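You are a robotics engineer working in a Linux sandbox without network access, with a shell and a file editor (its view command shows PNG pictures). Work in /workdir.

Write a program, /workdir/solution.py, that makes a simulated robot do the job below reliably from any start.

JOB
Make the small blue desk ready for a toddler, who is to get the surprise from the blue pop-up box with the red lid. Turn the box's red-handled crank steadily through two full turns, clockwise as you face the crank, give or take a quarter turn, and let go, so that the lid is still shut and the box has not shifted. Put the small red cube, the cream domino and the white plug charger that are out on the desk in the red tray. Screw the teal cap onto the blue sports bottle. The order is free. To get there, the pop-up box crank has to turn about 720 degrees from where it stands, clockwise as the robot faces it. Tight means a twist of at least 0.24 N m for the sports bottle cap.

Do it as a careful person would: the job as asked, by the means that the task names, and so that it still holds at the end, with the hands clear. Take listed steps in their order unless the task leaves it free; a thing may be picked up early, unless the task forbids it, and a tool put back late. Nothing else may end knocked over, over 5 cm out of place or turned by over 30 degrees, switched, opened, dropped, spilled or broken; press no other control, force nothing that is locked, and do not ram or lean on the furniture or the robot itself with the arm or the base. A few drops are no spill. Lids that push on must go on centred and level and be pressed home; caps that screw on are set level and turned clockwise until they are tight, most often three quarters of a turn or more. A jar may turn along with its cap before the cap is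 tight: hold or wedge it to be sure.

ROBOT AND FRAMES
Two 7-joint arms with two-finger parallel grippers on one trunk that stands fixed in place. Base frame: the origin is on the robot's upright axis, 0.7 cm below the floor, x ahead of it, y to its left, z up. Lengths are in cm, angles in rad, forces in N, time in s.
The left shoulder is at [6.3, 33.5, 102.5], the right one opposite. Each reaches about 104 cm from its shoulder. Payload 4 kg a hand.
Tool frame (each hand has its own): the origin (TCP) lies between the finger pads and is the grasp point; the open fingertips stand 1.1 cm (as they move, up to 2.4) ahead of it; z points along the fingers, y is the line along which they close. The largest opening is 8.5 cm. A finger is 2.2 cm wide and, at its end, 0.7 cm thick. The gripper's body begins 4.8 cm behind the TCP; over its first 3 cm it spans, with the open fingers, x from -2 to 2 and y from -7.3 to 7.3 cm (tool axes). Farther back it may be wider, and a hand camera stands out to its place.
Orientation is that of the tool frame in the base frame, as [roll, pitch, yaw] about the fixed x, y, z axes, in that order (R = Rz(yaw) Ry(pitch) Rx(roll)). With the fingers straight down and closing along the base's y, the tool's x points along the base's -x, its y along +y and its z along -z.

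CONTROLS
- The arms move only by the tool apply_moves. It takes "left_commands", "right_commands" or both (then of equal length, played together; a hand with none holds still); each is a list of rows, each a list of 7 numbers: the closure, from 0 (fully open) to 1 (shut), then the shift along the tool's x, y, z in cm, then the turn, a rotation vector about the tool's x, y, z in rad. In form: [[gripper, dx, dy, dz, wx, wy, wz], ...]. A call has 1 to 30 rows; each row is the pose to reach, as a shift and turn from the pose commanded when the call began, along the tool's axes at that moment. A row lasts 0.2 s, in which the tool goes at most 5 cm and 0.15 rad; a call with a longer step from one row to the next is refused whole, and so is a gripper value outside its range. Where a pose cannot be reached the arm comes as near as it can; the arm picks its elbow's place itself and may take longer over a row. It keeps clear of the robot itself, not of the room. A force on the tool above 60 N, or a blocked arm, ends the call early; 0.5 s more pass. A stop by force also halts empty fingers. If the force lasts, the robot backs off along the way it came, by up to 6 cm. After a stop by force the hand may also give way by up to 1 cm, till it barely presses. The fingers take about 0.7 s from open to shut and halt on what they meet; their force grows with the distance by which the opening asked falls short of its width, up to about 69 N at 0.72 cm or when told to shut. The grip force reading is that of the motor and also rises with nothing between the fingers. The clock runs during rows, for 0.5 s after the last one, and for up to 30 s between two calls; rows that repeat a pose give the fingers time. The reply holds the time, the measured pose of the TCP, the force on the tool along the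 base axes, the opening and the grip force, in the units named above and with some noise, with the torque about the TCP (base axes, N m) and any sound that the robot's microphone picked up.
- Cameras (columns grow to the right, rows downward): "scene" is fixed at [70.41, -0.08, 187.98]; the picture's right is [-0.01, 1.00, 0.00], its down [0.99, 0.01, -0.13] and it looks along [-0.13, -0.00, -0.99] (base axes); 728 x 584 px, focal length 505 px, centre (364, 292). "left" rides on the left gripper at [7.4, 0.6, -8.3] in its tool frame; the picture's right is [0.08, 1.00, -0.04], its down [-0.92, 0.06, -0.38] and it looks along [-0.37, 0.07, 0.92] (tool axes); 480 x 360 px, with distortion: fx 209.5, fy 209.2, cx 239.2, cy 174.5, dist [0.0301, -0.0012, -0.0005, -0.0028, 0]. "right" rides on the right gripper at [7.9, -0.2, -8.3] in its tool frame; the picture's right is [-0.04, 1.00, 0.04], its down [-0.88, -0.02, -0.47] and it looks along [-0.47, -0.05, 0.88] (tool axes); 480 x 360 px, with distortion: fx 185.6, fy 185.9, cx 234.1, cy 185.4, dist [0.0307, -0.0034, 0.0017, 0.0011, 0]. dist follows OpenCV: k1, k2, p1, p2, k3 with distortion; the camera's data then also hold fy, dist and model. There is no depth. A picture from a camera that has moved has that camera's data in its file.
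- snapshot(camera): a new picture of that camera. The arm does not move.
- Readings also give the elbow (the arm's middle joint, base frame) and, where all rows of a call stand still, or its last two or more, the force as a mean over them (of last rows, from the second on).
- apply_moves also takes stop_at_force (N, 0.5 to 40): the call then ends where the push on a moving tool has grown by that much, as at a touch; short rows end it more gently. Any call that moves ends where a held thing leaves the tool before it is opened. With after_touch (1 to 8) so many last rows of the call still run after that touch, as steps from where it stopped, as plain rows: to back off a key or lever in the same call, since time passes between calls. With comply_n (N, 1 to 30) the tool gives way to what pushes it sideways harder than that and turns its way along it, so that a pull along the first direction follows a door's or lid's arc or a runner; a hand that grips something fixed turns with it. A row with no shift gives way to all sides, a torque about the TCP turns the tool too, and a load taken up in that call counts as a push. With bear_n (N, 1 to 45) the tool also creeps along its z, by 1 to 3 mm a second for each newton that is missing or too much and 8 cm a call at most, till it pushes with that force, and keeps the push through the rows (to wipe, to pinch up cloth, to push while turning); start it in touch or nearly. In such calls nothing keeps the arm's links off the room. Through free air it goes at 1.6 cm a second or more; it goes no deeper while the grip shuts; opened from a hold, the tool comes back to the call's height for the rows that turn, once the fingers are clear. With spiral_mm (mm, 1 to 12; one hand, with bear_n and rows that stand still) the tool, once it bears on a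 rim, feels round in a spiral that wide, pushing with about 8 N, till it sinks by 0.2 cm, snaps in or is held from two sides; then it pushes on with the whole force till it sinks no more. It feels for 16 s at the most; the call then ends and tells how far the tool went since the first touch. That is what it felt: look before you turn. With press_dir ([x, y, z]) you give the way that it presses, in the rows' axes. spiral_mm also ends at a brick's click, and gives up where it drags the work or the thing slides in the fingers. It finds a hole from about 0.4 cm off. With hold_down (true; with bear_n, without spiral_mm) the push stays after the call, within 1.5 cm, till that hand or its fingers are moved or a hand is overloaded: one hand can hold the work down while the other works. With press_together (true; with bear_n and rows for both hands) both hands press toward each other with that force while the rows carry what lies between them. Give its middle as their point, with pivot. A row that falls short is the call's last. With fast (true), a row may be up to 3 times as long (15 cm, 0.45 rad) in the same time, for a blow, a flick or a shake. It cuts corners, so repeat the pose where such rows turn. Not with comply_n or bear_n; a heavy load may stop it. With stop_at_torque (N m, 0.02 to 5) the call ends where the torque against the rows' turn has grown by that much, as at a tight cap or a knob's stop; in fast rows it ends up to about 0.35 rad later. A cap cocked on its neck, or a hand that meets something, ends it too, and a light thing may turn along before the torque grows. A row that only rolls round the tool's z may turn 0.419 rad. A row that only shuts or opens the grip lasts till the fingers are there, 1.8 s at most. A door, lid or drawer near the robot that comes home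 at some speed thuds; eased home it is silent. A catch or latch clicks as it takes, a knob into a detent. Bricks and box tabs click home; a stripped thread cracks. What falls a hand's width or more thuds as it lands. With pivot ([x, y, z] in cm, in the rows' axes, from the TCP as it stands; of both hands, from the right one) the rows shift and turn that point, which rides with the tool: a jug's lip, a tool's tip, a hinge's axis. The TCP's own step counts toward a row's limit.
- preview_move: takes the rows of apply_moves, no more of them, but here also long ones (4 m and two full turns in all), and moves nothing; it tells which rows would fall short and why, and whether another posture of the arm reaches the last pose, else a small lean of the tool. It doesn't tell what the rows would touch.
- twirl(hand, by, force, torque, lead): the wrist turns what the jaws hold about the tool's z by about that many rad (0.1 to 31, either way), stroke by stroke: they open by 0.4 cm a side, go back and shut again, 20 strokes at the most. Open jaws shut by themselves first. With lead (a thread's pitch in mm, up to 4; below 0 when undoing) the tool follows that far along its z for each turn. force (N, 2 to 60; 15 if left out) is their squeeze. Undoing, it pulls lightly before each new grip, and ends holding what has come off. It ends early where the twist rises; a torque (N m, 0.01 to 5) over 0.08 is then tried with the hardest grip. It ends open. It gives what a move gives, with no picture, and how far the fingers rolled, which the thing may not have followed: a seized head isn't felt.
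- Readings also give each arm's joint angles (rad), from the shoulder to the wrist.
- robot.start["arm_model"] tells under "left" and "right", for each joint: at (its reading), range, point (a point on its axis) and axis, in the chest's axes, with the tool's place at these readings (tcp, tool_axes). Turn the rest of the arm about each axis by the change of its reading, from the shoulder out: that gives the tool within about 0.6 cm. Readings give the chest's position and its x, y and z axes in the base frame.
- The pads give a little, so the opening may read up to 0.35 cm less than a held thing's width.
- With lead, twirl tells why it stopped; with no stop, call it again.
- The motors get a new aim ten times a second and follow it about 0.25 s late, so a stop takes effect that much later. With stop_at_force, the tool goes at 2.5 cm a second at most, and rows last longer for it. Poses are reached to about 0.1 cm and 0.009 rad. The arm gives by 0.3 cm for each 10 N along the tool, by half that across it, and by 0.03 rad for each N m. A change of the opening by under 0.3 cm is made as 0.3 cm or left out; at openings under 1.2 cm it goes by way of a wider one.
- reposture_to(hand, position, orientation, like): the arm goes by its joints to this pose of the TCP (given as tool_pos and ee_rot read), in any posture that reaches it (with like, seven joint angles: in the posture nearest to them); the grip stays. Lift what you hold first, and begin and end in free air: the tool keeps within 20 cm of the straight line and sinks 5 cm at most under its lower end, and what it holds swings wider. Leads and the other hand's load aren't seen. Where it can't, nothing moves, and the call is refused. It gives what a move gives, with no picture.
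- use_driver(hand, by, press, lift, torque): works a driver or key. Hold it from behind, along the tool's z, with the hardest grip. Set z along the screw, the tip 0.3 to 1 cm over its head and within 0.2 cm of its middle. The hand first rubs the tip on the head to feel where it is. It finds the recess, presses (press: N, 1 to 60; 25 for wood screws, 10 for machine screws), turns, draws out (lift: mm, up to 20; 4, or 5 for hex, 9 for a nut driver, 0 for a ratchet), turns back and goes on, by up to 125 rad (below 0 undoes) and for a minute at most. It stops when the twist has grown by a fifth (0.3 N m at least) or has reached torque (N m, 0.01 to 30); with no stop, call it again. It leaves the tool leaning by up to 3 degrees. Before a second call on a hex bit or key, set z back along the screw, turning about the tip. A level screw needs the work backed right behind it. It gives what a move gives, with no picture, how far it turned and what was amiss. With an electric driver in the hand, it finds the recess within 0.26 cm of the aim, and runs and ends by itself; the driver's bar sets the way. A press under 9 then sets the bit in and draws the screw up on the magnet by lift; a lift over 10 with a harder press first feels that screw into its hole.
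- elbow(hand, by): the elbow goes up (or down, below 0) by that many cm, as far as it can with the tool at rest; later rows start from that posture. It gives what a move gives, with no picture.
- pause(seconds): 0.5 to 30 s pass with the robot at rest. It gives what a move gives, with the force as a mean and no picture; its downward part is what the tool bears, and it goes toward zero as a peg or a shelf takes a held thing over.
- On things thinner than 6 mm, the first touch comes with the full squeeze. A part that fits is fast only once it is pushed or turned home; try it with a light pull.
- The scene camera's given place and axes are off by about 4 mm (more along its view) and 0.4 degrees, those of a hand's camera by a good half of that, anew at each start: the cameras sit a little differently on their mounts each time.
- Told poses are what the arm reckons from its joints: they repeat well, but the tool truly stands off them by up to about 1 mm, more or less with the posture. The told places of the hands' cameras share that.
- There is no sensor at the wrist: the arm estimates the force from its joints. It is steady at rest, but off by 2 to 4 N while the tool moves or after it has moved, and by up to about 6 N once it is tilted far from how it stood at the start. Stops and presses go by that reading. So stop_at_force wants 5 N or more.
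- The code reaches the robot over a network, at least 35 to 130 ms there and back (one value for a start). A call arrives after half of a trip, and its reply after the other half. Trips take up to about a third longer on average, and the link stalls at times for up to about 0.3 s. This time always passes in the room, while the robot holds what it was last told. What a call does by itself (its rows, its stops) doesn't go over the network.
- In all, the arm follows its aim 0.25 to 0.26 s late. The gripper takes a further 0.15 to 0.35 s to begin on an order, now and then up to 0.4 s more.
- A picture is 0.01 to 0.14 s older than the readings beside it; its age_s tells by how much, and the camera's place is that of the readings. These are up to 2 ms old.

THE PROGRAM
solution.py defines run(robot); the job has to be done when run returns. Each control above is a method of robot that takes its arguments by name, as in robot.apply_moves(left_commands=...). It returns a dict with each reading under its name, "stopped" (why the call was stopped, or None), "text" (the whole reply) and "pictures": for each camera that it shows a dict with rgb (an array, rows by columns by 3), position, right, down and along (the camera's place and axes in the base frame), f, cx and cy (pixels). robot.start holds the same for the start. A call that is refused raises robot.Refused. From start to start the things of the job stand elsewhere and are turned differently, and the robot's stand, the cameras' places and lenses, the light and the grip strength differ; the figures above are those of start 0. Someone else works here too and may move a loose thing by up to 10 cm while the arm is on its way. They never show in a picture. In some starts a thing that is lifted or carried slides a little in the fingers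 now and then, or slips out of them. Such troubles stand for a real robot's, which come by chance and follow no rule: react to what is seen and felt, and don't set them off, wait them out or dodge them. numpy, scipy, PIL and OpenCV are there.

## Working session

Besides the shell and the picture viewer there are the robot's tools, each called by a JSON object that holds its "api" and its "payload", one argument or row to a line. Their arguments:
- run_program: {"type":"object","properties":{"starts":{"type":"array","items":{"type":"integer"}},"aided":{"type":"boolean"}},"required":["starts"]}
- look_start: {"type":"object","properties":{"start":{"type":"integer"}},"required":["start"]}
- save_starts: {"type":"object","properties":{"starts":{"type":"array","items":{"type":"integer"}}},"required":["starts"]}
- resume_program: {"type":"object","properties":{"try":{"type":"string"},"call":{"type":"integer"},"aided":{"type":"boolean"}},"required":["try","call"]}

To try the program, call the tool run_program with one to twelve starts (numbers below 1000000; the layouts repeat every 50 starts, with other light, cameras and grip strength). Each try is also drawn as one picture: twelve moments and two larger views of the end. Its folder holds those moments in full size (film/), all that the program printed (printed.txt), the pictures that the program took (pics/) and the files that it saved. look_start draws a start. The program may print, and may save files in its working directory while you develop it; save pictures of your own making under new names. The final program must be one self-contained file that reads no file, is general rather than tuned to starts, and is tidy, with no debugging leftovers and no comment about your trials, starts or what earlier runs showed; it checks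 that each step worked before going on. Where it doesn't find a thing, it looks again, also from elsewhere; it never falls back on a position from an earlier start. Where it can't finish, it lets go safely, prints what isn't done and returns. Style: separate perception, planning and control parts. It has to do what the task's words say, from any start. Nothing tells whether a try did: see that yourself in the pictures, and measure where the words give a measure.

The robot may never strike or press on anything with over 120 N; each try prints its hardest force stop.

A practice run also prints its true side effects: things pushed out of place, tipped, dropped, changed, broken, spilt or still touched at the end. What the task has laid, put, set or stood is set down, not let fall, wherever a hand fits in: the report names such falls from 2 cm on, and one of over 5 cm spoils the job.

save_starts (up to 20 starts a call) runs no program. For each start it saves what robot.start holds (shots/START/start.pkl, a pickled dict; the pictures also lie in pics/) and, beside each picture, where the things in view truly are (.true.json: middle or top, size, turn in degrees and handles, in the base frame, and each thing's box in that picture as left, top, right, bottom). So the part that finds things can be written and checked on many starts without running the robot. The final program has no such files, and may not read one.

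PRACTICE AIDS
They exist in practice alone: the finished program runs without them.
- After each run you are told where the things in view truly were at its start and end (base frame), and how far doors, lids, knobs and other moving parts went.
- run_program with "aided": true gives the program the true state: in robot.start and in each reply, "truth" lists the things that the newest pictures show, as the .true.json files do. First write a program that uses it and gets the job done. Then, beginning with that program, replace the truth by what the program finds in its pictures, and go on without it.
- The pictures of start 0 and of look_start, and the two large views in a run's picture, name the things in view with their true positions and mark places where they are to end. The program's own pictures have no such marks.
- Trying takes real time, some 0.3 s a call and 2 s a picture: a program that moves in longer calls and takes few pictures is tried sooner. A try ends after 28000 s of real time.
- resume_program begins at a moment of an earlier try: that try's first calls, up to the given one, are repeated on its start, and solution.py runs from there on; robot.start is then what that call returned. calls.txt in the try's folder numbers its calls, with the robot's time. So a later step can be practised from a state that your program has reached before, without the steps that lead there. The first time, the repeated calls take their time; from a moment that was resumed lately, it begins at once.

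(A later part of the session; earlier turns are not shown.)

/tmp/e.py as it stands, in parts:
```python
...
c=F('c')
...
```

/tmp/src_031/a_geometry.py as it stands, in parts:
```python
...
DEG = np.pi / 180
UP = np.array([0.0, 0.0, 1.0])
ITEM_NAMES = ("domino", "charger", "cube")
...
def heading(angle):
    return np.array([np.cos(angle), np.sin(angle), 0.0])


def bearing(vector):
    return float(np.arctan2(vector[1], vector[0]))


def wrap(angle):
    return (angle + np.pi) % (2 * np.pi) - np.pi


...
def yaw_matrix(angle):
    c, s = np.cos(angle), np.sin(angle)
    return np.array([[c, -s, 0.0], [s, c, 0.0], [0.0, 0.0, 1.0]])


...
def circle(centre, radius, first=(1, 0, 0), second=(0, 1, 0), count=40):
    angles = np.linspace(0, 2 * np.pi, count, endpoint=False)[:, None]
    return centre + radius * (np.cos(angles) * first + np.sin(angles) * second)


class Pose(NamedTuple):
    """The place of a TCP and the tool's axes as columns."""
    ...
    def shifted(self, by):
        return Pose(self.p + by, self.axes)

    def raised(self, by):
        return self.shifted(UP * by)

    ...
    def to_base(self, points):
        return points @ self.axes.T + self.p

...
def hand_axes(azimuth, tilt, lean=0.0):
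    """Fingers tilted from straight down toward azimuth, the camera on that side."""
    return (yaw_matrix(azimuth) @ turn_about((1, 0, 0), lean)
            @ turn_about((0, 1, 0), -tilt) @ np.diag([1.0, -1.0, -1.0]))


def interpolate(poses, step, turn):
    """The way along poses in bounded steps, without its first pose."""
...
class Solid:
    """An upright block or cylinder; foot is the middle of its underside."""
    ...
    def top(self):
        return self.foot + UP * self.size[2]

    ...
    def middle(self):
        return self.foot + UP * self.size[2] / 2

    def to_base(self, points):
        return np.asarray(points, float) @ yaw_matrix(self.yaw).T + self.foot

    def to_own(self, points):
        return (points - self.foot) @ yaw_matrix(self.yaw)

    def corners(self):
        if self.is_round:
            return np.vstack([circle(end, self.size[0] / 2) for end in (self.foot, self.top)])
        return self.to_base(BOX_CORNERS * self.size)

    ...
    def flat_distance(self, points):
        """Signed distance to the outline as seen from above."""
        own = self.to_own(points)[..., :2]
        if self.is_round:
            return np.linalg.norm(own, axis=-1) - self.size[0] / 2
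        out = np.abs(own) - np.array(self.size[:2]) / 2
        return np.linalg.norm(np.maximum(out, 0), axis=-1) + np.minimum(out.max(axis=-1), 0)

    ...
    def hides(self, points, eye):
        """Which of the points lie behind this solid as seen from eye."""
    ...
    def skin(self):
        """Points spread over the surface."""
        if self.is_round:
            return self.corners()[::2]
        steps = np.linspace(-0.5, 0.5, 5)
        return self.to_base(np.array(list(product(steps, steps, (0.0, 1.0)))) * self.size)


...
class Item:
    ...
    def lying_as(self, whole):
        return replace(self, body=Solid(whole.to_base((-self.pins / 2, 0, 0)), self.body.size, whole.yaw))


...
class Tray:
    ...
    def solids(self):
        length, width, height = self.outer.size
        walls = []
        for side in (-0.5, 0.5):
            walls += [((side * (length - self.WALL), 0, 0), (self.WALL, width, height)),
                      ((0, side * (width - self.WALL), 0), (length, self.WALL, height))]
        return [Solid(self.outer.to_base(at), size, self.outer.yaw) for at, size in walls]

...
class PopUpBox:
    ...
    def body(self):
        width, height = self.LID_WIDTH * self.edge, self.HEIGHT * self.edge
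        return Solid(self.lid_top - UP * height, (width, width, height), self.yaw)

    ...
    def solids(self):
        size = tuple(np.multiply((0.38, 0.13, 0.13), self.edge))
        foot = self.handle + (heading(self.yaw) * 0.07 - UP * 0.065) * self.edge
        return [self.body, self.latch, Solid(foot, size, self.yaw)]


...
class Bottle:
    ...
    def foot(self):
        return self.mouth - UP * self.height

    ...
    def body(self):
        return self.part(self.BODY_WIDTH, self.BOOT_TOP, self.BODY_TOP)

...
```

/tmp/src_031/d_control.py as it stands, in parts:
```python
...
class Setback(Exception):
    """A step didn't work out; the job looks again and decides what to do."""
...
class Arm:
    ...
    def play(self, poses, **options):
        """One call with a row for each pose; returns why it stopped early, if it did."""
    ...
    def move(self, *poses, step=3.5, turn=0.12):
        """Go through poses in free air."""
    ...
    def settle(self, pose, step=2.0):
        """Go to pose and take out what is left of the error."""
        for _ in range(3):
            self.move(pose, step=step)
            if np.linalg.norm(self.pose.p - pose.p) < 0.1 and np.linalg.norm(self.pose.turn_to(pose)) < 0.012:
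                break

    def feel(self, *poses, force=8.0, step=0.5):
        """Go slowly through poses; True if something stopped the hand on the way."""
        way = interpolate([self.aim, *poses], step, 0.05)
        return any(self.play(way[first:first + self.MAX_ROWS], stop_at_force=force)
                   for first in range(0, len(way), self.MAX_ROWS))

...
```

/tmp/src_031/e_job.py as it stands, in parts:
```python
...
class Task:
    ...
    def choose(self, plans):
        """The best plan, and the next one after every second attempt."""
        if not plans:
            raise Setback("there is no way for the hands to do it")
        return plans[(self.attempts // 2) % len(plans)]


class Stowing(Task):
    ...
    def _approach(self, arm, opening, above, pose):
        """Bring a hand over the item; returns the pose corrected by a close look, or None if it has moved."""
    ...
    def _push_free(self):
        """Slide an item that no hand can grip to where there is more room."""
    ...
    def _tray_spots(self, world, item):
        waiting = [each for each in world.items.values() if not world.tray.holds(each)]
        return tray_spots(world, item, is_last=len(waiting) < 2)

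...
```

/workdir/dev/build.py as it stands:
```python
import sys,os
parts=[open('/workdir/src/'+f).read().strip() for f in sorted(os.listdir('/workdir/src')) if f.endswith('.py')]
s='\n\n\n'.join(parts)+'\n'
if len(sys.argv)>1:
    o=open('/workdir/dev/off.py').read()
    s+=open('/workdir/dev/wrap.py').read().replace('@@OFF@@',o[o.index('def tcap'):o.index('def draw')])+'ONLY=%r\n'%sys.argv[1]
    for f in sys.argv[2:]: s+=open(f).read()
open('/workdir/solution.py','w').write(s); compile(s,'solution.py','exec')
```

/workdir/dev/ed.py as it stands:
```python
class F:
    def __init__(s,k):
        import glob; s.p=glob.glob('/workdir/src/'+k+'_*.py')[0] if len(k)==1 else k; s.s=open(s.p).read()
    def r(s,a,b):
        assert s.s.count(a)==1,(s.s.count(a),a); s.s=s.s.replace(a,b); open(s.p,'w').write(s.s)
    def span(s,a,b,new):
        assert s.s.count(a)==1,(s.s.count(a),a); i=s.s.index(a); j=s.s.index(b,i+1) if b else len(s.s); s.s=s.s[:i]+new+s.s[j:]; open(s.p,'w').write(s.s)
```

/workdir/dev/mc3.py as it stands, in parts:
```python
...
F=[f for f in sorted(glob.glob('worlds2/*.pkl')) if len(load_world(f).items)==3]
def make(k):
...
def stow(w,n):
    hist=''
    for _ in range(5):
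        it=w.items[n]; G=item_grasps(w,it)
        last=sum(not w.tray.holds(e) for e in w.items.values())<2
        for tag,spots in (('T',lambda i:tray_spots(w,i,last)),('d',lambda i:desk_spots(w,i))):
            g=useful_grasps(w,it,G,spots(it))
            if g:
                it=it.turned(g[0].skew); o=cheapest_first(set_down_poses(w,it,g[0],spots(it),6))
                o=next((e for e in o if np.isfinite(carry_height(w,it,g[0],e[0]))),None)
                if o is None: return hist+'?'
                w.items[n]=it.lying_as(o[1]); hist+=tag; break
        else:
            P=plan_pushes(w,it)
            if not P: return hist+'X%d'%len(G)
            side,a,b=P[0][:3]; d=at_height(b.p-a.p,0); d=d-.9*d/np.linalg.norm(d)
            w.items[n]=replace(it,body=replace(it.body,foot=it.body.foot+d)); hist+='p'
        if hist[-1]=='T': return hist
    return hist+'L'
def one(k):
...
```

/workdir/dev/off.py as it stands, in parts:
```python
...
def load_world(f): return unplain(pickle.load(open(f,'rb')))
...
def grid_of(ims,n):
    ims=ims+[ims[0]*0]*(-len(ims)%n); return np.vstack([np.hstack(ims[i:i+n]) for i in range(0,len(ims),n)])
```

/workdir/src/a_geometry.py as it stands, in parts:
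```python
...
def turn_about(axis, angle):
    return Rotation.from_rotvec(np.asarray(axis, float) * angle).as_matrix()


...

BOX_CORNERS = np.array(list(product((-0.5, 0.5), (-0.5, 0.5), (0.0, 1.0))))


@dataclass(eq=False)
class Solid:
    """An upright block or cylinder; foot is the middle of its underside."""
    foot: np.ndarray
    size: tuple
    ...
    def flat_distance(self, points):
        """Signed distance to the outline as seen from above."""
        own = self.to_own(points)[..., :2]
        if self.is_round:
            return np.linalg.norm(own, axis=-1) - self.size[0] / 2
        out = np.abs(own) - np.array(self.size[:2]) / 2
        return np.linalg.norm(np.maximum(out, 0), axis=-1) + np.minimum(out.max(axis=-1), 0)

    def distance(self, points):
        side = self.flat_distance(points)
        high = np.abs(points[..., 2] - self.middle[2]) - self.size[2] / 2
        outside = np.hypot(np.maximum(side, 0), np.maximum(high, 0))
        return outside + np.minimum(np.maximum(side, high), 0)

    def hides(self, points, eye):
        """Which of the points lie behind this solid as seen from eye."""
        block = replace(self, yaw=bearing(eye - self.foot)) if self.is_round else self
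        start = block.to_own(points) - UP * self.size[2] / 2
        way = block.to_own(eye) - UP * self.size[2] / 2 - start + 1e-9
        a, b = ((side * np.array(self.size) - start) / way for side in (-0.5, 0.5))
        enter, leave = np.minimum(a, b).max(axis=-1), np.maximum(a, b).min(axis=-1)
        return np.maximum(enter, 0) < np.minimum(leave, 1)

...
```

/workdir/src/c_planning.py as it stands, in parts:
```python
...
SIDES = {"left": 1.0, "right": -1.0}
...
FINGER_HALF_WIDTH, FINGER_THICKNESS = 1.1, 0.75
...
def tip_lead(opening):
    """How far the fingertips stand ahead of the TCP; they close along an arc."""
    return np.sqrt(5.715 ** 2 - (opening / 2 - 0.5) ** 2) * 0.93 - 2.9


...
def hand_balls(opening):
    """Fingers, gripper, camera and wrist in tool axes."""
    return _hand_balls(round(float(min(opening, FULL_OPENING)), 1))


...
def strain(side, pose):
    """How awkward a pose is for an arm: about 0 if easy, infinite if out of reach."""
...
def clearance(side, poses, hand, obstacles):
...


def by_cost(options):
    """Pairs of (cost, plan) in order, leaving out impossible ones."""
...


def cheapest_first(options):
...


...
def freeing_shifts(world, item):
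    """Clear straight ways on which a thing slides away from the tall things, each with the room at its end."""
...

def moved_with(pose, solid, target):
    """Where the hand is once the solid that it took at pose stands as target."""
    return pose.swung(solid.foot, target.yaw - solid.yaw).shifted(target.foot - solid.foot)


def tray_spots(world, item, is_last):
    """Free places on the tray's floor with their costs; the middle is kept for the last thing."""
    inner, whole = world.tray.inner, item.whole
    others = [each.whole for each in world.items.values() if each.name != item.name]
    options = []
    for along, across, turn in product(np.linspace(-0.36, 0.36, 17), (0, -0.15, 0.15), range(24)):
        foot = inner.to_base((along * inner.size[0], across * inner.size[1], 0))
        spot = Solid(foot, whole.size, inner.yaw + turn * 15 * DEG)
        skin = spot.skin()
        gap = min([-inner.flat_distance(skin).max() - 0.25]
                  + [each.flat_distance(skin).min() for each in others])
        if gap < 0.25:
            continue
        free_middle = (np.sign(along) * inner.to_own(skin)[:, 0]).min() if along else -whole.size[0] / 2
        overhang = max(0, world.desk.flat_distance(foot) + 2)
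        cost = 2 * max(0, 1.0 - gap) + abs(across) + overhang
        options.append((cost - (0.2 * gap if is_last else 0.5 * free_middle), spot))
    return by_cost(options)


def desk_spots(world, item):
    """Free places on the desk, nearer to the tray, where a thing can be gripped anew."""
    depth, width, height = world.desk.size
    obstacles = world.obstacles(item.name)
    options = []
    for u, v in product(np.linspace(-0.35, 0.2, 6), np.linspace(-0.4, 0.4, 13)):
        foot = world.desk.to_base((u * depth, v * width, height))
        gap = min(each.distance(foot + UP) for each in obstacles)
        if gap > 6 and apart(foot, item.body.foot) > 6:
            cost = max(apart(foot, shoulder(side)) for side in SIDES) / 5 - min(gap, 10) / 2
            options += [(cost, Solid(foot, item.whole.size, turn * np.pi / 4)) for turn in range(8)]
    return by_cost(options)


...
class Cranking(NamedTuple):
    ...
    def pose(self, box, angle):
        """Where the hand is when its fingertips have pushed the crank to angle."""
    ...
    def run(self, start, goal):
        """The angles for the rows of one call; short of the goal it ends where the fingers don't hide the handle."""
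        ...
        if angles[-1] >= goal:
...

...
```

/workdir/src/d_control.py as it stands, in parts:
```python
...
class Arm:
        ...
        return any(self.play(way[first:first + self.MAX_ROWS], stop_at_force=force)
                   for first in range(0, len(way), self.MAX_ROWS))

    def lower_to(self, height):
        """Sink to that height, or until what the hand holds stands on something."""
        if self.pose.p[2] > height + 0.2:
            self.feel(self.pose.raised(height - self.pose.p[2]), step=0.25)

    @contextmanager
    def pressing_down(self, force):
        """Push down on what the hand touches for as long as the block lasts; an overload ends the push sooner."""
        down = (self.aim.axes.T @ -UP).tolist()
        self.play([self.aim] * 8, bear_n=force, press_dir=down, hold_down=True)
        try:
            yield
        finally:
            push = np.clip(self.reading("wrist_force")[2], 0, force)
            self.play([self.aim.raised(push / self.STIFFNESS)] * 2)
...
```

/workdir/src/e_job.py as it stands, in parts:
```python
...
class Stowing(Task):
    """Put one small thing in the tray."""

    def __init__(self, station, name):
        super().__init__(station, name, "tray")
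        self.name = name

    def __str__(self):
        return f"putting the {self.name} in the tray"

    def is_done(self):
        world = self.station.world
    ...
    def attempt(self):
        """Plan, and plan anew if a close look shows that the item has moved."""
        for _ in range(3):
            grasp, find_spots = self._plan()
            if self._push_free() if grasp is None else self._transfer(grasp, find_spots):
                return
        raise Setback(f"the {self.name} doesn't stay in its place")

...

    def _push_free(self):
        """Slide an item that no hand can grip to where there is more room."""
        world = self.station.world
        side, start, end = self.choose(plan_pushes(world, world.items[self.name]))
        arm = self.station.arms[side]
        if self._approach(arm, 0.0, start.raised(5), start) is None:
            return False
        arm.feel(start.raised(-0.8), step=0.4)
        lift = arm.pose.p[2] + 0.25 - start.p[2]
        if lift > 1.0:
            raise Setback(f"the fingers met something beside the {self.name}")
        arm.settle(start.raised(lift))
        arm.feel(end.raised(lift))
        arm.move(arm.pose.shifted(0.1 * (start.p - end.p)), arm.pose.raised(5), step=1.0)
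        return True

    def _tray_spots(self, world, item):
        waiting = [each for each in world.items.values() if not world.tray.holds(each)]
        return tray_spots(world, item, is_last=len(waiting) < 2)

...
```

```bash
cd /workdir && cat > /tmp/prof.py <<'E'
import sys; sys.argv=['','', 'icw']
exec(open('/workdir/dev/mc3.py').read().split("if __name__")[0])
import cProfile,pstats
cProfile.run('one(1);one(2);one(45)','/tmp/prof'); pstats.Stats('/tmp/prof').sort_stats('cumtime').print_stats(38)
E
OMP_NUM_THREADS=1 python3 /tmp/prof.py | cut -c1-150 | tail -45
```

```text
   Ordered by: cumulative time
   List reduced from 430 to 38 due to restriction <38>

   ncalls  tottime  percall  cumtime  percall filename:lineno(function)
        1    0.000    0.000   58.039   58.039 {built-in method builtins.exec}
        1    0.000    0.000   58.039   58.039 <string>:1(<module>)
        3    0.003    0.001   58.039   19.346 <string>:45(one)
    26483    0.346    0.000   39.012    0.001 <string>:1300(clearances)
        9    0.005    0.001   29.182    3.242 <string>:26(stow)
    23503    0.035    0.000   28.987    0.001 <string>:1307(clearance)
   415826    5.418    0.000   27.137    0.000 <string>:179(distance)
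        3    0.003    0.001   23.325    7.775 <string>:1806(plan_capping)
   507189    5.386    0.000   22.667    0.000 <string>:171(flat_distance)
      183    0.019    0.000   21.544    0.118 <string>:1782(capping_plans)
        9    0.362    0.040   13.977    1.553 <string>:1453(item_grasps)
      118    0.185    0.002   13.593    0.115 <string>:1395(routes)
  1320888   11.560    0.000   11.560    0.000 {method 'reduce' of 'numpy.ufunc' objects}
     2918    0.047    0.000   10.154    0.003 <string>:1400(keeps)
      183    0.044    0.000    9.602    0.052 <string>:1692(bottle_holds)
       48    0.000    0.000    8.809    0.184 <string>:1803(<genexpr>)
       30    0.001    0.000    8.808    0.294 <string>:1772(has_cap_route)
       60    0.000    0.000    8.781    0.146 {built-in method builtins.any}
    27781    0.383    0.000    7.157    0.000 <string>:1292(arm_balls)
   459682    0.185    0.000    7.024    0.000 {method 'max' of 'numpy.ndarray' objects}
        1    0.200    0.200    6.296    6.296 <string>:1508(plan_pushes)
   125830    0.603    0.000    5.959    0.000 <string>:1273(strain)
        3    0.033    0.011    5.281    1.760 <string>:1890(plan_cranking)
       32    0.000    0.000    4.809    0.150 <string>:1591(carry_height)
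    40/32    0.000    0.000    4.801    0.150 {built-in method builtins.next}
     1005    0.043    0.000    4.794    0.005 <string>:1677(stroke_azimuths)
       10    0.001    0.000    4.736    0.474 <string>:1599(useful_grasps)
     7899    0.694    0.000    4.591    0.001 <string>:124(distance)
   527985    2.583    0.000    4.124    0.000 <string>:153(to_own)
    76671    0.839    0.000    3.725    0.000 <string>:1260(posture)
513540/288990    0.104    0.000    3.565    0.000 {built-in method builtins.max}
8209/8161    0.018    0.000    3.564    0.000 {built-in method builtins.sorted}
  576/552    0.001    0.000    3.562    0.006 <string>:1311(by_cost)
32172/23940    0.027    0.000    3.547    0.000 <string>:1313(<genexpr>)
   101/77    0.001    0.000    3.543    0.046 <string>:1316(cheapest_first)
       34    0.000    0.000    3.527    0.104 <string>:1608(<genexpr>)
```

```bash
cd /workdir && cat > dev/plotw.py <<'E'
def plotw(w,extra=(),title=''):
    sc=6; im=np.full((480,560,3),255,np.uint8); c=w.desk.foot
    P=lambda p:np.stack([280-(p[...,1]-c[1])*sc,220-(p[...,0]-c[0])*sc],-1).astype(np.int32)
    def d(s,col,t=1): cv2.polylines(im,[cv2.convexHull(P(s.corners()))],True,col,t,cv2.LINE_AA)
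    d(w.desk,(200,120,0))
    for s in w.box.solids(): d(s,(255,0,0),2)
    for s in w.clutter: d(s,(90,90,90))
    d(w.tray.outer,(0,0,255),2); d(w.bottle.solids()[0],(200,200,0),2); d(w.cap.wall,(120,120,0),2); d(w.cap.spout,(120,120,0))
    for n,i in w.items.items(): d(i.whole,{'cube':(0,0,200),'domino':(0,160,200),'charger':(0,0,0)}[n])
    for b in extra:
        for p,r in zip(P(b.centres),b.radii): cv2.circle(im,tuple(map(int,p)),max(1,int(r*sc)),(0,180,0),1)
    cv2.putText(im,title,(5,15),0,.5,(0,0,0)); return im
E
cat > /tmp/p2.py <<'E'
import sys; K=eval(sys.argv[1]); sys.argv=['','', 'i']
exec(open('/workdir/dev/mc3.py').read().split("if __name__")[0]); exec(open('dev/plotw.py').read())
ims=[]
for k in K:
    w=make(k); h=[stow(w,n) for n in ITEM_NAMES[:2]]; it=w.items['cube']; S=tray_spots(w,it,True); print(k,h,len(S),w.tray.outer.size,w.tray.outer.foot)
    ims.append(plotw(w,title=str(k)))
cv2.imwrite('v/w.png',grid_of(ims,3))
E
OMP_NUM_THREADS=1 python3 /tmp/p2.py '(18,62,27,59,45,78)'
```

```text
18 ['T', 'T'] 0 (np.float64(15.882332725061367), np.float64(9.164757782015199), np.float64(2.306305808836371)) [ 63.4  -13.19  66.19]
62 ['T', 'T'] 0 (np.float64(16.04063360474235), np.float64(9.193133081477345), np.float64(2.2861680646719824)) [67.98 -2.65 65.69]
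27 ['T', 'T'] 0 (np.float64(16.99483273621471), np.float64(9.235359317651886), np.float64(2.379856780158882)) [ 88.59 -22.64  67.94]
59 ['T', 'T'] 0 (np.float64(16.923665130638454), np.float64(9.594399111935306), np.float64(2.3865307661264716)) [ 81.78 -13.17  68.46]
45 ['T', 'T'] 240 (np.float64(19.73796051584981), np.float64(11.328841968282571), np.float64(2.714766267662561)) [59.36 22.15 76.77]
78 ['T', 'T'] 240 (np.float64(20.082494091512984), np.float64(11.474286696782316), np.float64(2.8187446383783286)) [67.6  39.75 76.82]
```

View /workdir/v/w.png

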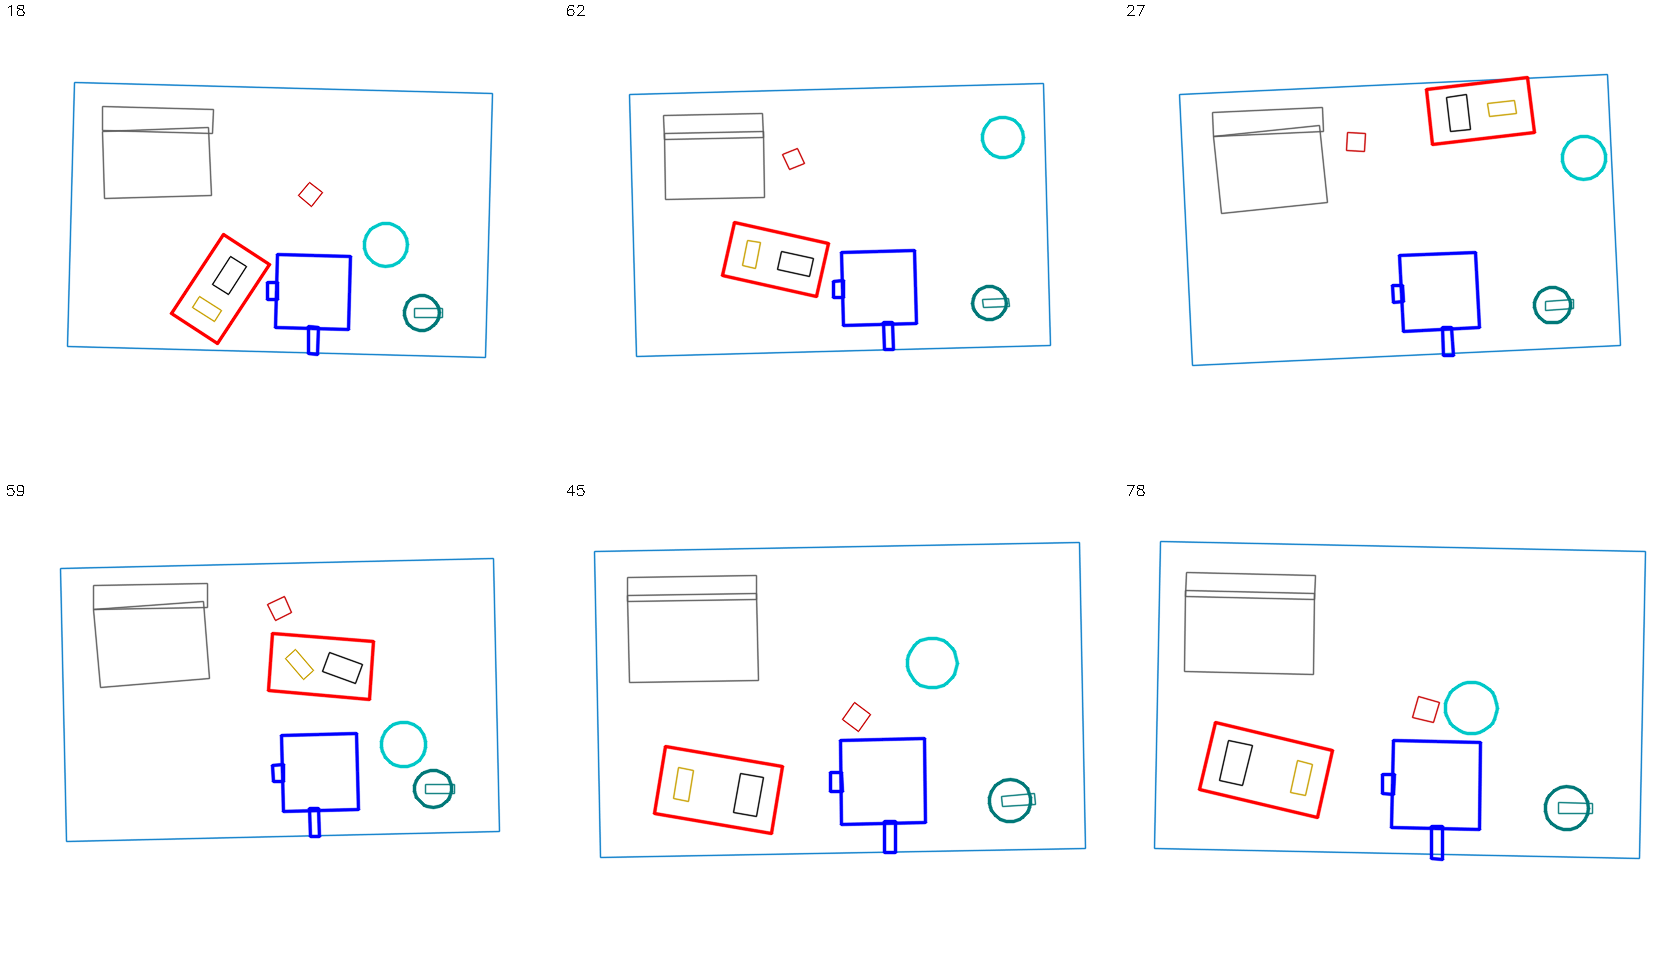

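```bash
cd /workdir && grep -n "turn_about(" src/*.py | cut -c1-140 && python3 - <<'E'
exec(open('/workdir/dev/ed.py').read())
e=F('a')
e.r('''    return Rotation.from_rotvec(np.asarray(axis, float) * angle).as_matrix()
''','''    x, y, z = axis
    cross = np.array([[0.0, -z, y], [z, 0.0, -x], [-y, x, 0.0]])
    return np.eye(3) + np.sin(angle) * cross + (1 - np.cos(angle)) * cross @ cross
''')
e.r('''BOX_CORNERS = np.array(list(product((-0.5, 0.5), (-0.5, 0.5), (0.0, 1.0))))
''','''BOX_CORNERS = np.array(list(product((-0.5, 0.5), (-0.5, 0.5), (0.0, 1.0))))


def corner_distance(a, b):
    """Signed distance to a square corner, given those to the lines of its two sides."""
    return np.sqrt(np.maximum(a, 0) ** 2 + np.maximum(b, 0) ** 2) + np.minimum(np.maximum(a, b), 0)
''')
e.span('''        own = self.to_own(points)[..., :2]
''','''    def hides(''','''        own = self.to_own(points)
        x, y = np.abs(own[..., 0]), np.abs(own[..., 1])
        if self.is_round:
            return np.sqrt(x * x + y * y) - self.size[0] / 2
        return corner_distance(x - self.size[0] / 2, y - self.size[1] / 2)

    def distance(self, points):
        half = self.size[2] / 2
        return corner_distance(self.flat_distance(points), np.abs(points[..., 2] - (self.foot[2] + half)) - half)

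''')
e=F('c')
e.span('def tray_spots(','def desk_spots(','''def tray_spots(world, item, is_last):
    """Free places on the tray's floor with their costs; room is kept for the last thing, best in the middle."""
    inner, whole = world.tray.inner, item.whole
    others = [each.whole for each in world.items.values() if each.name != item.name]

    def room(points):
        return np.min([-inner.flat_distance(points) - 0.25] + [each.flat_distance(points) for each in others], axis=0)

    shares = np.array(list(product(np.linspace(-0.4, 0.4, 19), (0, -0.13, 0.13, -0.25, 0.25), (0,))))
    floor = inner.to_base(shares * inner.size)
    free, options = room(floor), []
    for index, turn in product(np.flatnonzero(free > min(whole.size[:2]) / 2), range(24)):
        spot = Solid(floor[index], whole.size, inner.yaw + turn * 15 * DEG)
        (along, across, _), skin = shares[index], spot.skin()
        gap = room(skin).min()
        if gap < 0.25:
            continue
        free_middle = (np.sign(along) * inner.to_own(skin)[:, 0]).min() if along else -whole.size[0] / 2
        room_left = np.minimum(free, spot.flat_distance(floor)).max()
        overhang = max(0, world.desk.flat_distance(spot.foot) + 2)
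        cost = 2 * max(0, 1.0 - gap) + abs(across) + overhang
        options.append((cost + (-0.2 * gap if is_last else 4 * max(0, 2.8 - room_left) - 0.5 * free_middle), spot))
    return by_cost(options)


''')
E
cat > /tmp/p3.py <<'E'
import sys; K=eval(sys.argv[1]); sys.argv=['','', 'i']
exec(open('/workdir/dev/mc3.py').read().split("if __name__")[0]); exec(open('dev/plotw.py').read())
ims=[]
for k in K:
    t=time.time(); w=make(k); h=[stow(w,n) for n in ITEM_NAMES]; print(k,h,round(time.time()-t,1))
    ims.append(plotw(w,title=str(k)))
cv2.imwrite('v/w.png',cv2.resize(grid_of(ims,3),None,fx=.7,fy=.7,interpolation=cv2.INTER_AREA))
E
OMP_NUM_THREADS=1 python3 /tmp/p3.py '(18,62,27,59,1,2)'
```

```text
src/a_geometry.py:44:def turn_about(axis, angle):
src/a_geometry.py:103:    return (yaw_matrix(azimuth) @ turn_about((1, 0, 0), lean)
src/a_geometry.py:104:            @ turn_about((0, 1, 0), -tilt) @ np.diag([1.0, -1.0, -1.0]))
src/a_geometry.py:296:        return self.hub + turn_about(heading(self.yaw), self.crank) @ UP * self.THROW * self.edge
src/c_planning.py:92:    forearm = yaw_matrix(azimuth) @ turn_about((0, 1, 0), pitch + bend)
src/c_planning.py:670:        rolled = turn_about(shaft, self.roll)
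18 ['T', 'T', 'T'] 4.4
62 ['T', 'T', 'T'] 5.4
27 ['T', 'T', 'T'] 5.8
59 ['T', 'T', 'dddddL'] 21.8
1 ['T', 'T', 'T'] 3.4
2 ['T', 'T', 'T'] 4.8
```

View /workdir/v/w.png

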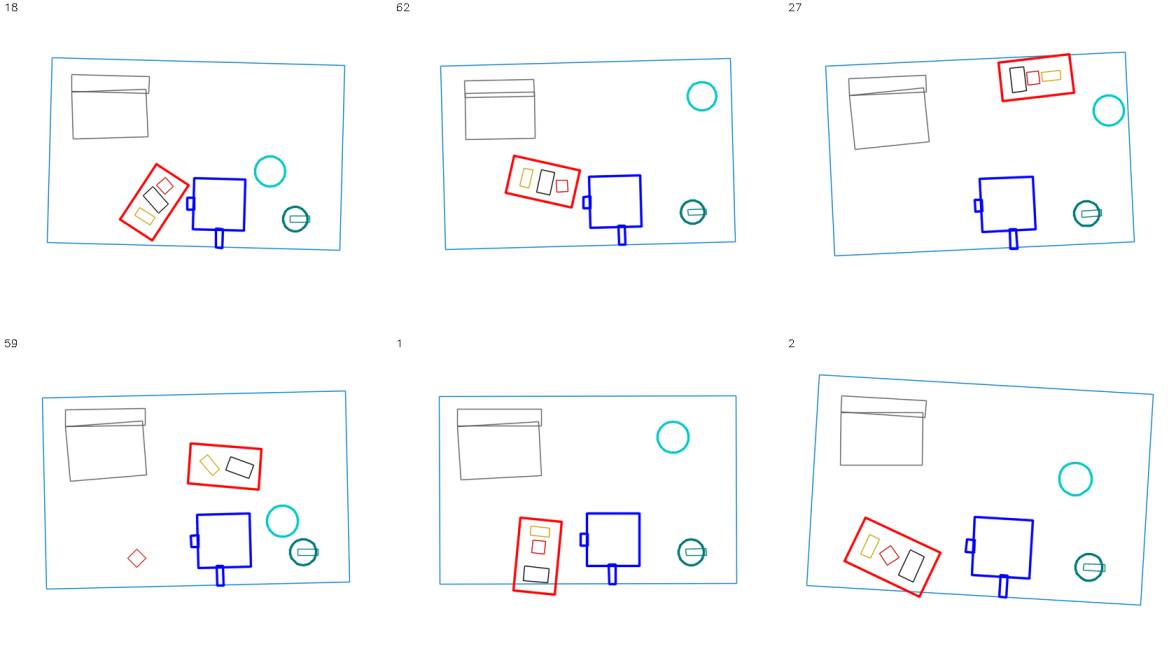

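```bash
cd /workdir && cat > dev/mc4.py <<'E'
import sys
exec(open('/workdir/dev/mc3.py').read().split("if __name__")[0])
if len(sys.argv)>2: exec(open(sys.argv[2]).read())
def make2(k):
    w=make(k); rng=np.random.default_rng(k+9999); n=ITEM_NAMES[rng.choice(3,p=(.1,.15,.75))]
    w.items={n:w.items[n]}; it=w.items[n]; obs=[w.box.body,w.tray.outer]+w.clutter+w.bottle.solids()+w.cap.solids()
    for i in range(20000):
        foot=w.box.body.to_base((rng.uniform(-6,16 if n=='cube' else 12),rng.uniform(-10 if n=='cube' else 5,17),0)); foot[2]=w.level
        s=Solid(foot,it.whole.size,rng.uniform(0,6.28))
        if min(o.flat_distance(s.skin()).min() for o in obs)>1.15 and w.desk.flat_distance(s.skin()).max()<-1 and w.box.body.flat_distance(s.skin()).min()<4.5: break
    w.items[n]=it.lying_as(s); return w,n
def two(k):
    w,n=make2(k); it=w.items[n]; t=time.time(); h=stow(w,n); own=lambda p:'%.1f,%.1f'%tuple(w.box.body.to_own(p)[:2])
    if h[-1]!='T': print('%d box %.0f,%.0f y%.0f e%.1f'%(k,*w.box.body.foot[:2],w.box.yaw/DEG,w.box.edge),f'{n} {h} own {own(it.body.foot)} yaw {wrap(it.body.yaw-w.box.yaw)/DEG:.0f} gaps box %.1f tray %.1f bottle %.1f'%tuple(o.flat_distance(it.whole.skin()).min() for o in (w.box.body,w.tray.outer,w.bottle.solids()[0])),flush=True)
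    return h,time.time()-t
if __name__=='__main__':
    R=Pool(2).map(two,eval(sys.argv[1]),1)
    import collections; print(collections.Counter(r[0] for r in R),max(r[1] for r in R))
E
export OMP_NUM_THREADS=1 OPENBLAS_NUM_THREADS=1; time timeout 570 python3 dev/mc4.py 'range(200)'
```

```text
1 box 65,17 y0 e12.2 cube X0 own 10.2,-2.9 yaw -179 gaps box 2.4 tray 14.4 bottle 12.4
0 box 58,-32 y2 e13.8 cube X0 own 10.8,-2.9 yaw -78 gaps box 1.7 tray 23.6 bottle 19.0
6 box 59,-13 y1 e11.9 charger X0 own 9.9,5.5 yaw 122 gaps box 1.3 tray 1.5 bottle 25.9
20 box 60,-5 y-3 e12.5 cube X0 own 10.9,-1.8 yaw -32 gaps box 2.4 tray 13.7 bottle 7.1
26 box 58,5 y-0 e12.3 cube X0 own 8.0,-9.1 yaw 38 gaps box 1.8 tray 16.9 bottle 1.4
53 box 63,16 y-7 e12.5 cube pX0 own 10.0,-1.6 yaw 179 gaps box 2.0 tray 8.3 bottle 16.4
65 box 61,-21 y-6 e12.4 cube pX0 own 10.1,-0.4 yaw 60 gaps box 1.6 tray 8.2 bottle 5.0
68 box 64,-10 y-0 e12.2 cube X0 own 3.6,-9.6 yaw -93 gaps box 1.7 tray 17.7 bottle 2.6
74 box 61,-9 y6 e13.8 cube X0 own 12.6,2.8 yaw 61 gaps box 3.2 tray 2.1 bottle 9.9
91 box 65,-20 y-3 e13.6 cube X0 own 12.3,-0.7 yaw 53 gaps box 2.9 tray 16.2 bottle 17.2
98 box 64,-18 y6 e13.4 cube X0 own 12.0,-1.4 yaw 164 gaps box 3.1 tray 15.6 bottle 17.8
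105 box 66,-6 y2 e12.2 cube X0 own 10.5,-1.4 yaw -5 gaps box 2.6 tray 9.9 bottle 11.6
108 box 62,-14 y5 e12.5 cube X0 own 8.4,-9.3 yaw -146 gaps box 2.0 tray 22.9 bottle 4.8
109 box 64,-19 y1 e12.6 cube X0 own 11.4,1.2 yaw -68 gaps box 2.9 tray 20.2 bottle 10.7
126 box 65,19 y-7 e12.1 cube X0 own 9.4,3.6 yaw 161 gaps box 1.3 tray 4.8 bottle 3.2
132 box 64,-3 y-5 e12.5 cube X0 own 10.5,1.4 yaw -82 gaps box 2.4 tray 6.7 bottle 5.4
138 box 64,17 y1 e12.2 cube X0 own 10.7,-7.6 yaw 174 gaps box 3.0 tray 24.8 bottle 7.8
147 box 64,-13 y7 e13.9 cube X0 own 11.3,-0.1 yaw -155 gaps box 1.9 tray 9.3 bottle 13.1
151 box 59,-9 y-0 e12.4 cube X0 own 10.2,-9.5 yaw -143 gaps box 3.2 tray 9.0 bottle 4.4
157 box 64,-23 y-3 e13.4 domino pX0 own 4.7,9.8 yaw -5 gaps box 1.5 tray 2.1 bottle 21.2
159 box 61,-18 y4 e13.7 cube X0 own 10.9,4.4 yaw -78 gaps box 1.9 tray 9.1 bottle 19.2
171 box 63,-19 y-6 e12.9 cube X0 own 10.0,-2.3 yaw -60 gaps box 1.2 tray 13.2 bottle 18.7
190 box 56,-10 y0 e12.5 cube X0 own 6.3,-9.6 yaw -71 gaps box 1.5 tray 29.3 bottle 2.6
194 box 65,-7 y5 e13.4 cube X0 own 10.2,6.6 yaw 82 gaps box 1.5 tray 3.7 bottle 24.4
Counter({'T': 168, 'X0': 21, 'pT': 7, 'pX0': 3, 'dT': 1}) 13.638967514038086
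real	6m5.329s
user	12m2.679s
sys	0m0.183s
```

```bash
cd /workdir && cat > /tmp/varA.py <<'E'
def plan_pushes(world, item):
    obstacles, whole, shut = world.obstacles(item.name), item.whole, hand_balls(0)
    attitudes = [(side,hand_axes(world.box.yaw + swing * DEG, tilt * DEG) @ yaw_matrix(spin * DEG))
                 for side,swing, tilt, spin in product(SIDES,np.arange(-135, 136, 7.5), (0, 15, 30, 45, 56, 66), (0, -90, 90))]
    attitudes=[(s,a) for s,a in attitudes if np.isfinite(strain(s,Pose(whole.foot-3*a[:,2],a)))]
    options = []
    for (shift, room), (side, axes), aside in product(freeing_shifts(world, item), attitudes,(0,-.9,.9)):
        along = shift / np.linalg.norm(shift)
        behind = np.abs(whole.to_own(whole.foot + along)) @ whole.size / 2 + 1.5
        tip = whole.foot - along * behind + np.cross(UP,along)*aside+ UP * (0.25 + np.abs(axes[2, :2]) @ (FINGER_HALF_WIDTH, FINGER_THICKNESS))
        start = Pose(tip - axes[:, 2] * tip_lead(0), axes)
        end = start.shifted(shift + 0.9 * along)
        way = [start.raised(5), start, end, end.raised(5)]
        effort = max(strain(side, pose) for pose in way) if np.isfinite(strain(side, start)) else np.inf
        if np.isfinite(effort) and clearance(side, [start], shut, obstacles + [world.desk, whole]) > 0.15:
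            gap = clearance(side, way[:1] + interpolate(way, 2.5, 1.0), shut, obstacles)
            if gap > 0.15:
                cost = effort + 2 * axes[2, 2] + 2 * max(0, 1.3 - gap) - 0.8 * min(room, 8)+2*abs(aside)
                options.append((cost, (side, start, end)))
    return cheapest_first(options)
E
cat > /tmp/varB.py <<'E'
def plan_pushes(world, item):
    obstacles, whole, shut = world.obstacles(item.name), item.whole, hand_balls(0)
    shifts=list(freeing_shifts(world,item)); options=[]
    away=item.body.foot-world.box.body.foot; own=world.box.body.to_own(item.body.foot); away=heading(world.box.yaw+np.round(bearing(own)/(np.pi/2))*np.pi/2)
    for side,swing,tilt,spin,off in product(SIDES,np.arange(-135, 136, 7.5), (0, 15, 30, 45, 56, 66), (0, -90, 90),(0,.6)):
        axes=hand_axes(world.box.yaw + swing * DEG, tilt * DEG) @ yaw_matrix(spin * DEG)
        edge=axes[:,:2]@(-np.sign(axes[2,:2].round(2))*(FINGER_HALF_WIDTH, FINGER_THICKNESS))
        start=Pose(item.body.top+away*off-edge-axes[:,2]*tip_lead(0),axes)
        if not np.isfinite(strain(side,start)) or clearance(side,[start,start.raised(3)],shut,obstacles+[world.desk])<.15: continue
        for shift,room in shifts:
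            end=start.shifted(shift*(1+.9/np.linalg.norm(shift))); way=[start.raised(3), start, end, end.raised(3)]
            effort=max(strain(side,p) for p in way)
            if np.isfinite(effort):
                gap=clearance(side, way[:1] + interpolate(way, 2.5, 1.0), shut, obstacles)
                if gap>.15: options.append((effort + 2 * axes[2, 2] + 2 * max(0, 1.3 - gap) - 0.8 * min(room, 8)+2*off,(side,start,end)))
    return cheapest_first(options)
E
export OMP_NUM_THREADS=1 OPENBLAS_NUM_THREADS=1; K='(0,1,6,20,26,53,65,68,74,91,98,105,108,109,126,132,138,147,151,157,159,171,190,194)'; echo $K > /tmp/K; time timeout 280 python3 dev/mc4.py $K /tmp/varA.py;  time timeout 280 python3 dev/mc4.py $K /tmp/varB.py
```

```text
6 box 59,-13 y1 e11.9 charger X0 own 9.9,5.5 yaw 122 gaps box 1.3 tray 1.5 bottle 25.9
20 box 60,-5 y-3 e12.5 cube X0 own 10.9,-1.8 yaw -32 gaps box 2.4 tray 13.7 bottle 7.1
65 box 61,-21 y-6 e12.4 cube pX0 own 10.1,-0.4 yaw 60 gaps box 1.6 tray 8.2 bottle 5.0
74 box 61,-9 y6 e13.8 cube X0 own 12.6,2.8 yaw 61 gaps box 3.2 tray 2.1 bottle 9.9
68 box 64,-10 y-0 e12.2 cube pX0 own 3.6,-9.6 yaw -93 gaps box 1.7 tray 17.7 bottle 2.6
91 box 65,-20 y-3 e13.6 cube X0 own 12.3,-0.7 yaw 53 gaps box 2.9 tray 16.2 bottle 17.2
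98 box 64,-18 y6 e13.4 cube X0 own 12.0,-1.4 yaw 164 gaps box 3.1 tray 15.6 bottle 17.8
105 box 66,-6 y2 e12.2 cube X0 own 10.5,-1.4 yaw -5 gaps box 2.6 tray 9.9 bottle 11.6
126 box 65,19 y-7 e12.1 cube X0 own 9.4,3.6 yaw 161 gaps box 1.3 tray 4.8 bottle 3.2
138 box 64,17 y1 e12.2 cube X0 own 10.7,-7.6 yaw 174 gaps box 3.0 tray 24.8 bottle 7.8
132 box 64,-3 y-5 e12.5 cube X0 own 10.5,1.4 yaw -82 gaps box 2.4 tray 6.7 bottle 5.4
147 box 64,-13 y7 e13.9 cube X0 own 11.3,-0.1 yaw -155 gaps box 1.9 tray 9.3 bottle 13.1
151 box 59,-9 y-0 e12.4 cube X0 own 10.2,-9.5 yaw -143 gaps box 3.2 tray 9.0 bottle 4.4
105 box 66,-6 y2 e12.2 cube X0 own 10.5,-1.4 yaw -5 gaps box 2.6 tray 9.9 bottle 11.6
108 box 62,-14 y5 e12.5 cube X0 own 8.4,-9.3 yaw -146 gaps box 2.0 tray 22.9 bottle 4.8
132 box 64,-3 y-5 e12.5 cube X0 own 10.5,1.4 yaw -82 gaps box 2.4 tray 6.7 bottle 5.4
138 box 64,17 y1 e12.2 cube X0 own 10.7,-7.6 yaw 174 gaps box 3.0 tray 24.8 bottle 7.8
190 box 56,-10 y0 e12.5 cube X0 own 6.3,-9.6 yaw -71 gaps box 1.5 tray 29.3 bottle 2.6
Counter({'pT': 18, 'X0': 5, 'ppT': 1}) 8.609291315078735
real	4m40.014s
user	0m0.280s
sys	0m0.077s

real	1m4.670s
user	2m5.258s
sys	0m0.103s
```

```bash
cd /workdir && python3 - <<'E'
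exec(open('/workdir/dev/ed.py').read())
e=F('c')
e.span('def plan_pushes(','def moved_with(','''class Slide(NamedTuple):
    """Shut fingertips go from start to end, either behind a thing or pressing on its top."""
    side: str
    start: Pose
    end: Pose
    is_on_top: bool

    @property
    def way(self):
        return [self.start.raised(4), self.start, self.end, self.end.raised(4)]


def touching(point, axes):
    """The pose at which the lowest part of the shut fingertips is at point."""
    corner = -np.sign(axes[2, :2].round(2)) * (FINGER_HALF_WIDTH, FINGER_THICKNESS)
    return Pose(point - axes @ (*corner, tip_lead(0)), axes)


def plan_slides(world, item):
    """Ways to slide a hemmed-in thing to where there is more room: the best from behind and from the top."""
    obstacles, whole, shut = world.obstacles(item.name) + [world.desk], item.whole, hand_balls(0)
    shifts = sorted(freeing_shifts(world, item), key=lambda each: -each[1])
    freest = max(circle(item.body.top, 0.25 * min(whole.size[:2])), key=world.box.body.distance)
    touches = [(item.body.top, True, 1.0, shifts), (freest, True, 2.5, shifts)]
    for shift, room in shifts:
        along = shift / np.linalg.norm(shift)
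        behind = np.abs(whole.to_own(whole.foot + along)) @ whole.size / 2 + 1.8
        touches.append((whole.foot - along * behind + UP * 0.25, False, 0.0, [(shift + 0.9 * along, room)]))
    attitudes = [hand_axes(world.box.yaw + swing * DEG, tilt * DEG) @ yaw_matrix(spin * DEG) for swing, tilt, spin
                 in product(np.arange(-135, 136, 7.5), (0, 15, 30, 45, 56, 64, 70), (0, -90, 90))]
    options = {False: [], True: []}
    for side, axes, (point, is_on_top, cost, ends) in product(SIDES, attitudes, touches):
        start = touching(point, axes)
        if np.isinf(strain(side, start)) or clearance(side, [start], shut, obstacles + [whole][is_on_top:]) < 0.15:
            continue
        for shift, room in ends:
            slide = Slide(side, start, start.shifted(shift), is_on_top)
            effort = max(strain(side, pose) for pose in slide.way)
            if np.isfinite(effort):
                gap = clearance(side, slide.way[:1] + interpolate(slide.way, 2.5, 1.0), shut, obstacles[:-1])
                if gap > 0.15:
                    total = cost + effort + 2 * axes[2, 2] + 2 * max(0, 1.3 - gap) - 0.8 * min(room, 8)
                    options[is_on_top].append((total, slide))
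    return cheapest_first(best for kind in options.values() for best in by_cost(kind)[:1])


''')
e=F('e')
e.r('self._push_free() if','self._slide_free() if')
e.span('    def _push_free(self):','    def _tray_spots(','''    def _slide_free(self):
        """Slide an item that no hand can grip to where there is more room."""
        world = self.station.world
        slide = self.choose(plan_slides(world, world.items[self.name]))
        arm, (above, start, end, _) = self.station.arms[slide.side], slide.way
        if self._approach(arm, 0.0, above, start) is None:
            return False
        arm.feel(start.raised(-0.9), force=6.0, step=0.3)
        error = arm.pose.p[2] - start.p[2]
        if error > 0.75:
            raise Setback(f"the fingers met something beside the {self.name}")
        if slide.is_on_top:
            arm.drag(end.raised(error), self.DRAG_FORCE)
        else:
            arm.settle(start.raised(error + 0.25))
            arm.feel(end.raised(error + 0.25))
            arm.move(arm.pose.shifted(0.1 * (start.p - end.p)))
        arm.move(arm.pose.raised(4), step=1.0)
        return True

''')
e.r('''    """Put one small thing in the tray."""
''','''    """Put one small thing in the tray."""
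    DRAG_FORCE = 8.0
''')
e=F('d')
e.r('''    @contextmanager
    def pressing_down(self, force):''','''    def drag(self, pose, force):
        """Go slowly to pose while pushing down on what the hand touches."""
        down = (self.aim.axes.T @ -UP).tolist()
        self.play([self.aim] * 5 + interpolate([self.aim, pose], 0.5, 0.05), bear_n=force, press_dir=down)
        self.aim = self.pose

    @contextmanager
    def pressing_down(self, force):''')
e=F('dev/mc3.py')
e.r('plan_pushes','plan_slides'); e.r('d=d-.9*d/np.linalg.norm(d)','d=d-.9*(not P[0].is_on_top)*d/np.linalg.norm(d)'); e.r("hist+='p'","hist+='ps'[P[0].is_on_top]")
E
python3 dev/build.py u; cat > /tmp/p1.py <<'E'
exec(open('/workdir/dev/off.py').read())
world=load_world('runs/031_start30/world058.pkl'); item=world.items['cube']; t=time.time()
for s in plan_slides(world,item): print(s.side,s.start.p,s.end.p,s.start.axes[:,2],s.start.axes[:,0],s.is_on_top)
print(time.time()-t)
E
python3 /tmp/p1.py
```

```text
left [75.64  3.09 73.09] [76.63 13.04 73.09] [ 0.13 -0.82 -0.56] [0.99 0.16 0.  ] True
left [73.38  6.22 70.47] [75.85  3.2  70.47] [ 0.03 -0.9  -0.44] [ 0.01 -0.44  0.9 ] False
9.631496906280518
```

{"api": "run_program", "payload": {
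  "starts": [30,80],
  "aided": true
}}

```text
start 30: the program ran to its end; ended at 101 s after 46 calls; force stops 0; side effects: none; picture: runs/032_start30/film.png
truly, at the start (base frame, cm): pop-up box crank middle [56.5, -0.4, 77.5], turned to 0.0 degrees (shut 0.0, open 360.0); cube block middle [76.1, 1.7, 69.6], turned -93.0 degrees; domino tray middle [62.8, 19.6, 69.3], turned -140.0 degrees; domino middle [75.8, 34.5, 68.5], turned 110.0 degrees; domino tray top [62.8, 19.6, 68.5], turned -140.0 degrees; plug charger middle [78.3, 25.3, 69.3], turned 13.0 degrees; sports bottle middle [92.8, -22.0, 79.8], turned 169.0 degrees; pop-up box lid middle [65.2, -1.1, 81.0], turned to 0.5 degrees (shut 0.0, open 115.0); sports bottle cap middle [60.4, -20.4, 70.6], turned -96.0 degrees
truly, at the end (base frame, cm): pop-up box crank middle [56.5, -0.4, 77.5], turned to 0.0 degrees (shut 0.0, open 360.0); cube block middle [66.6, 22.9, 70.0], turned -151.0 degrees; domino tray middle [62.8, 19.6, 69.3], turned -140.0 degrees; domino middle [75.8, 34.5, 68.5], turned 110.0 degrees; domino tray top [62.8, 19.6, 68.5], turned -140.0 degrees; plug charger middle [78.3, 25.3, 69.3], turned 13.0 degrees; sports bottle middle [92.8, -22.0, 79.8], turned 169.0 degrees
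truly, parts that move: pop-up box crank turns from 0 (shut) to 360 (open) degrees: 0 at the start, 0 to 0 on the way, 0 at the end; pop-up box lid turns from 0 (shut) to 115 (open) degrees: 0.5 at the start, 0.2 to 0.5 on the way, 0.2 at the end; small desk drawer slides from 0 (shut) to 289 (open) mm: 0 at the start, 0 to 0 on the way, 0 at the end
Not done: putting the domino in the tray; putting the charger in the tray; screwing the cap onto the bottle; turning the crank twice (it has turned -0 degrees).

start 80: the program ran to its end; ended at 103 s after 46 calls; force stops 0; side effects: none; picture: runs/032_start80/film.png
truly, at the start (base frame, cm): pop-up box crank middle [56.5, -0.4, 77.5], turned to 0.0 degrees (shut 0.0, open 360.0); cube block middle [76.1, 1.7, 69.6], turned -93.0 degrees; domino tray middle [62.8, 19.6, 69.3], turned -140.0 degrees; domino middle [75.8, 34.5, 68.5], turned 110.0 degrees; domino tray top [62.8, 19.6, 68.5], turned -140.0 degrees; plug charger middle [78.3, 25.3, 69.3], turned 13.0 degrees; sports bottle middle [92.8, -22.0, 79.8], turned 169.0 degrees; pop-up box lid middle [65.2, -1.1, 81.0], turned to 0.5 degrees (shut 0.0, open 115.0); sports bottle cap middle [60.4, -20.4, 70.6], turned -96.0 degrees; pop-up box middle [65.2, -1.3, 74.4], turned 174.0 degrees
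truly, at the end (base frame, cm): pop-up box crank middle [56.5, -0.4, 77.5], turned to 0.0 degrees (shut 0.0, open 360.0); cube block middle [66.4, 23.3, 70.0], turned 165.0 degrees; domino tray middle [62.8, 19.6, 69.3], turned -140.0 degrees; domino middle [75.8, 34.5, 68.5], turned 110.0 degrees; domino tray top [62.8, 19.6, 68.5], turned -140.0 degrees; plug charger middle [78.3, 25.3, 69.3], turned 13.0 degrees; sports bottle middle [92.8, -22.0, 79.8], turned 169.0 degrees
truly, parts that move: pop-up box crank turns from 0 (shut) to 360 (open) degrees: 0 at the start, 0 to 0 on the way, 0 at the end; pop-up box lid turns from 0 (shut) to 115 (open) degrees: 0.5 at the start, 0 to 0.5 on the way, 0 at the end; small desk drawer slides from 0 (shut) to 289 (open) mm: 0 at the start, 0 to 0 on the way, 0 at the end; pop-up box frog slides from 0 (shut) to 96 (open) mm: 1.5 at the start, 1 to 1.5 on the way, 1 at the end
Not done: putting the domino in the tray; putting the charger in the tray; screwing the cap onto the bottle; turning the crank twice (it has turned -0 degrees).
```

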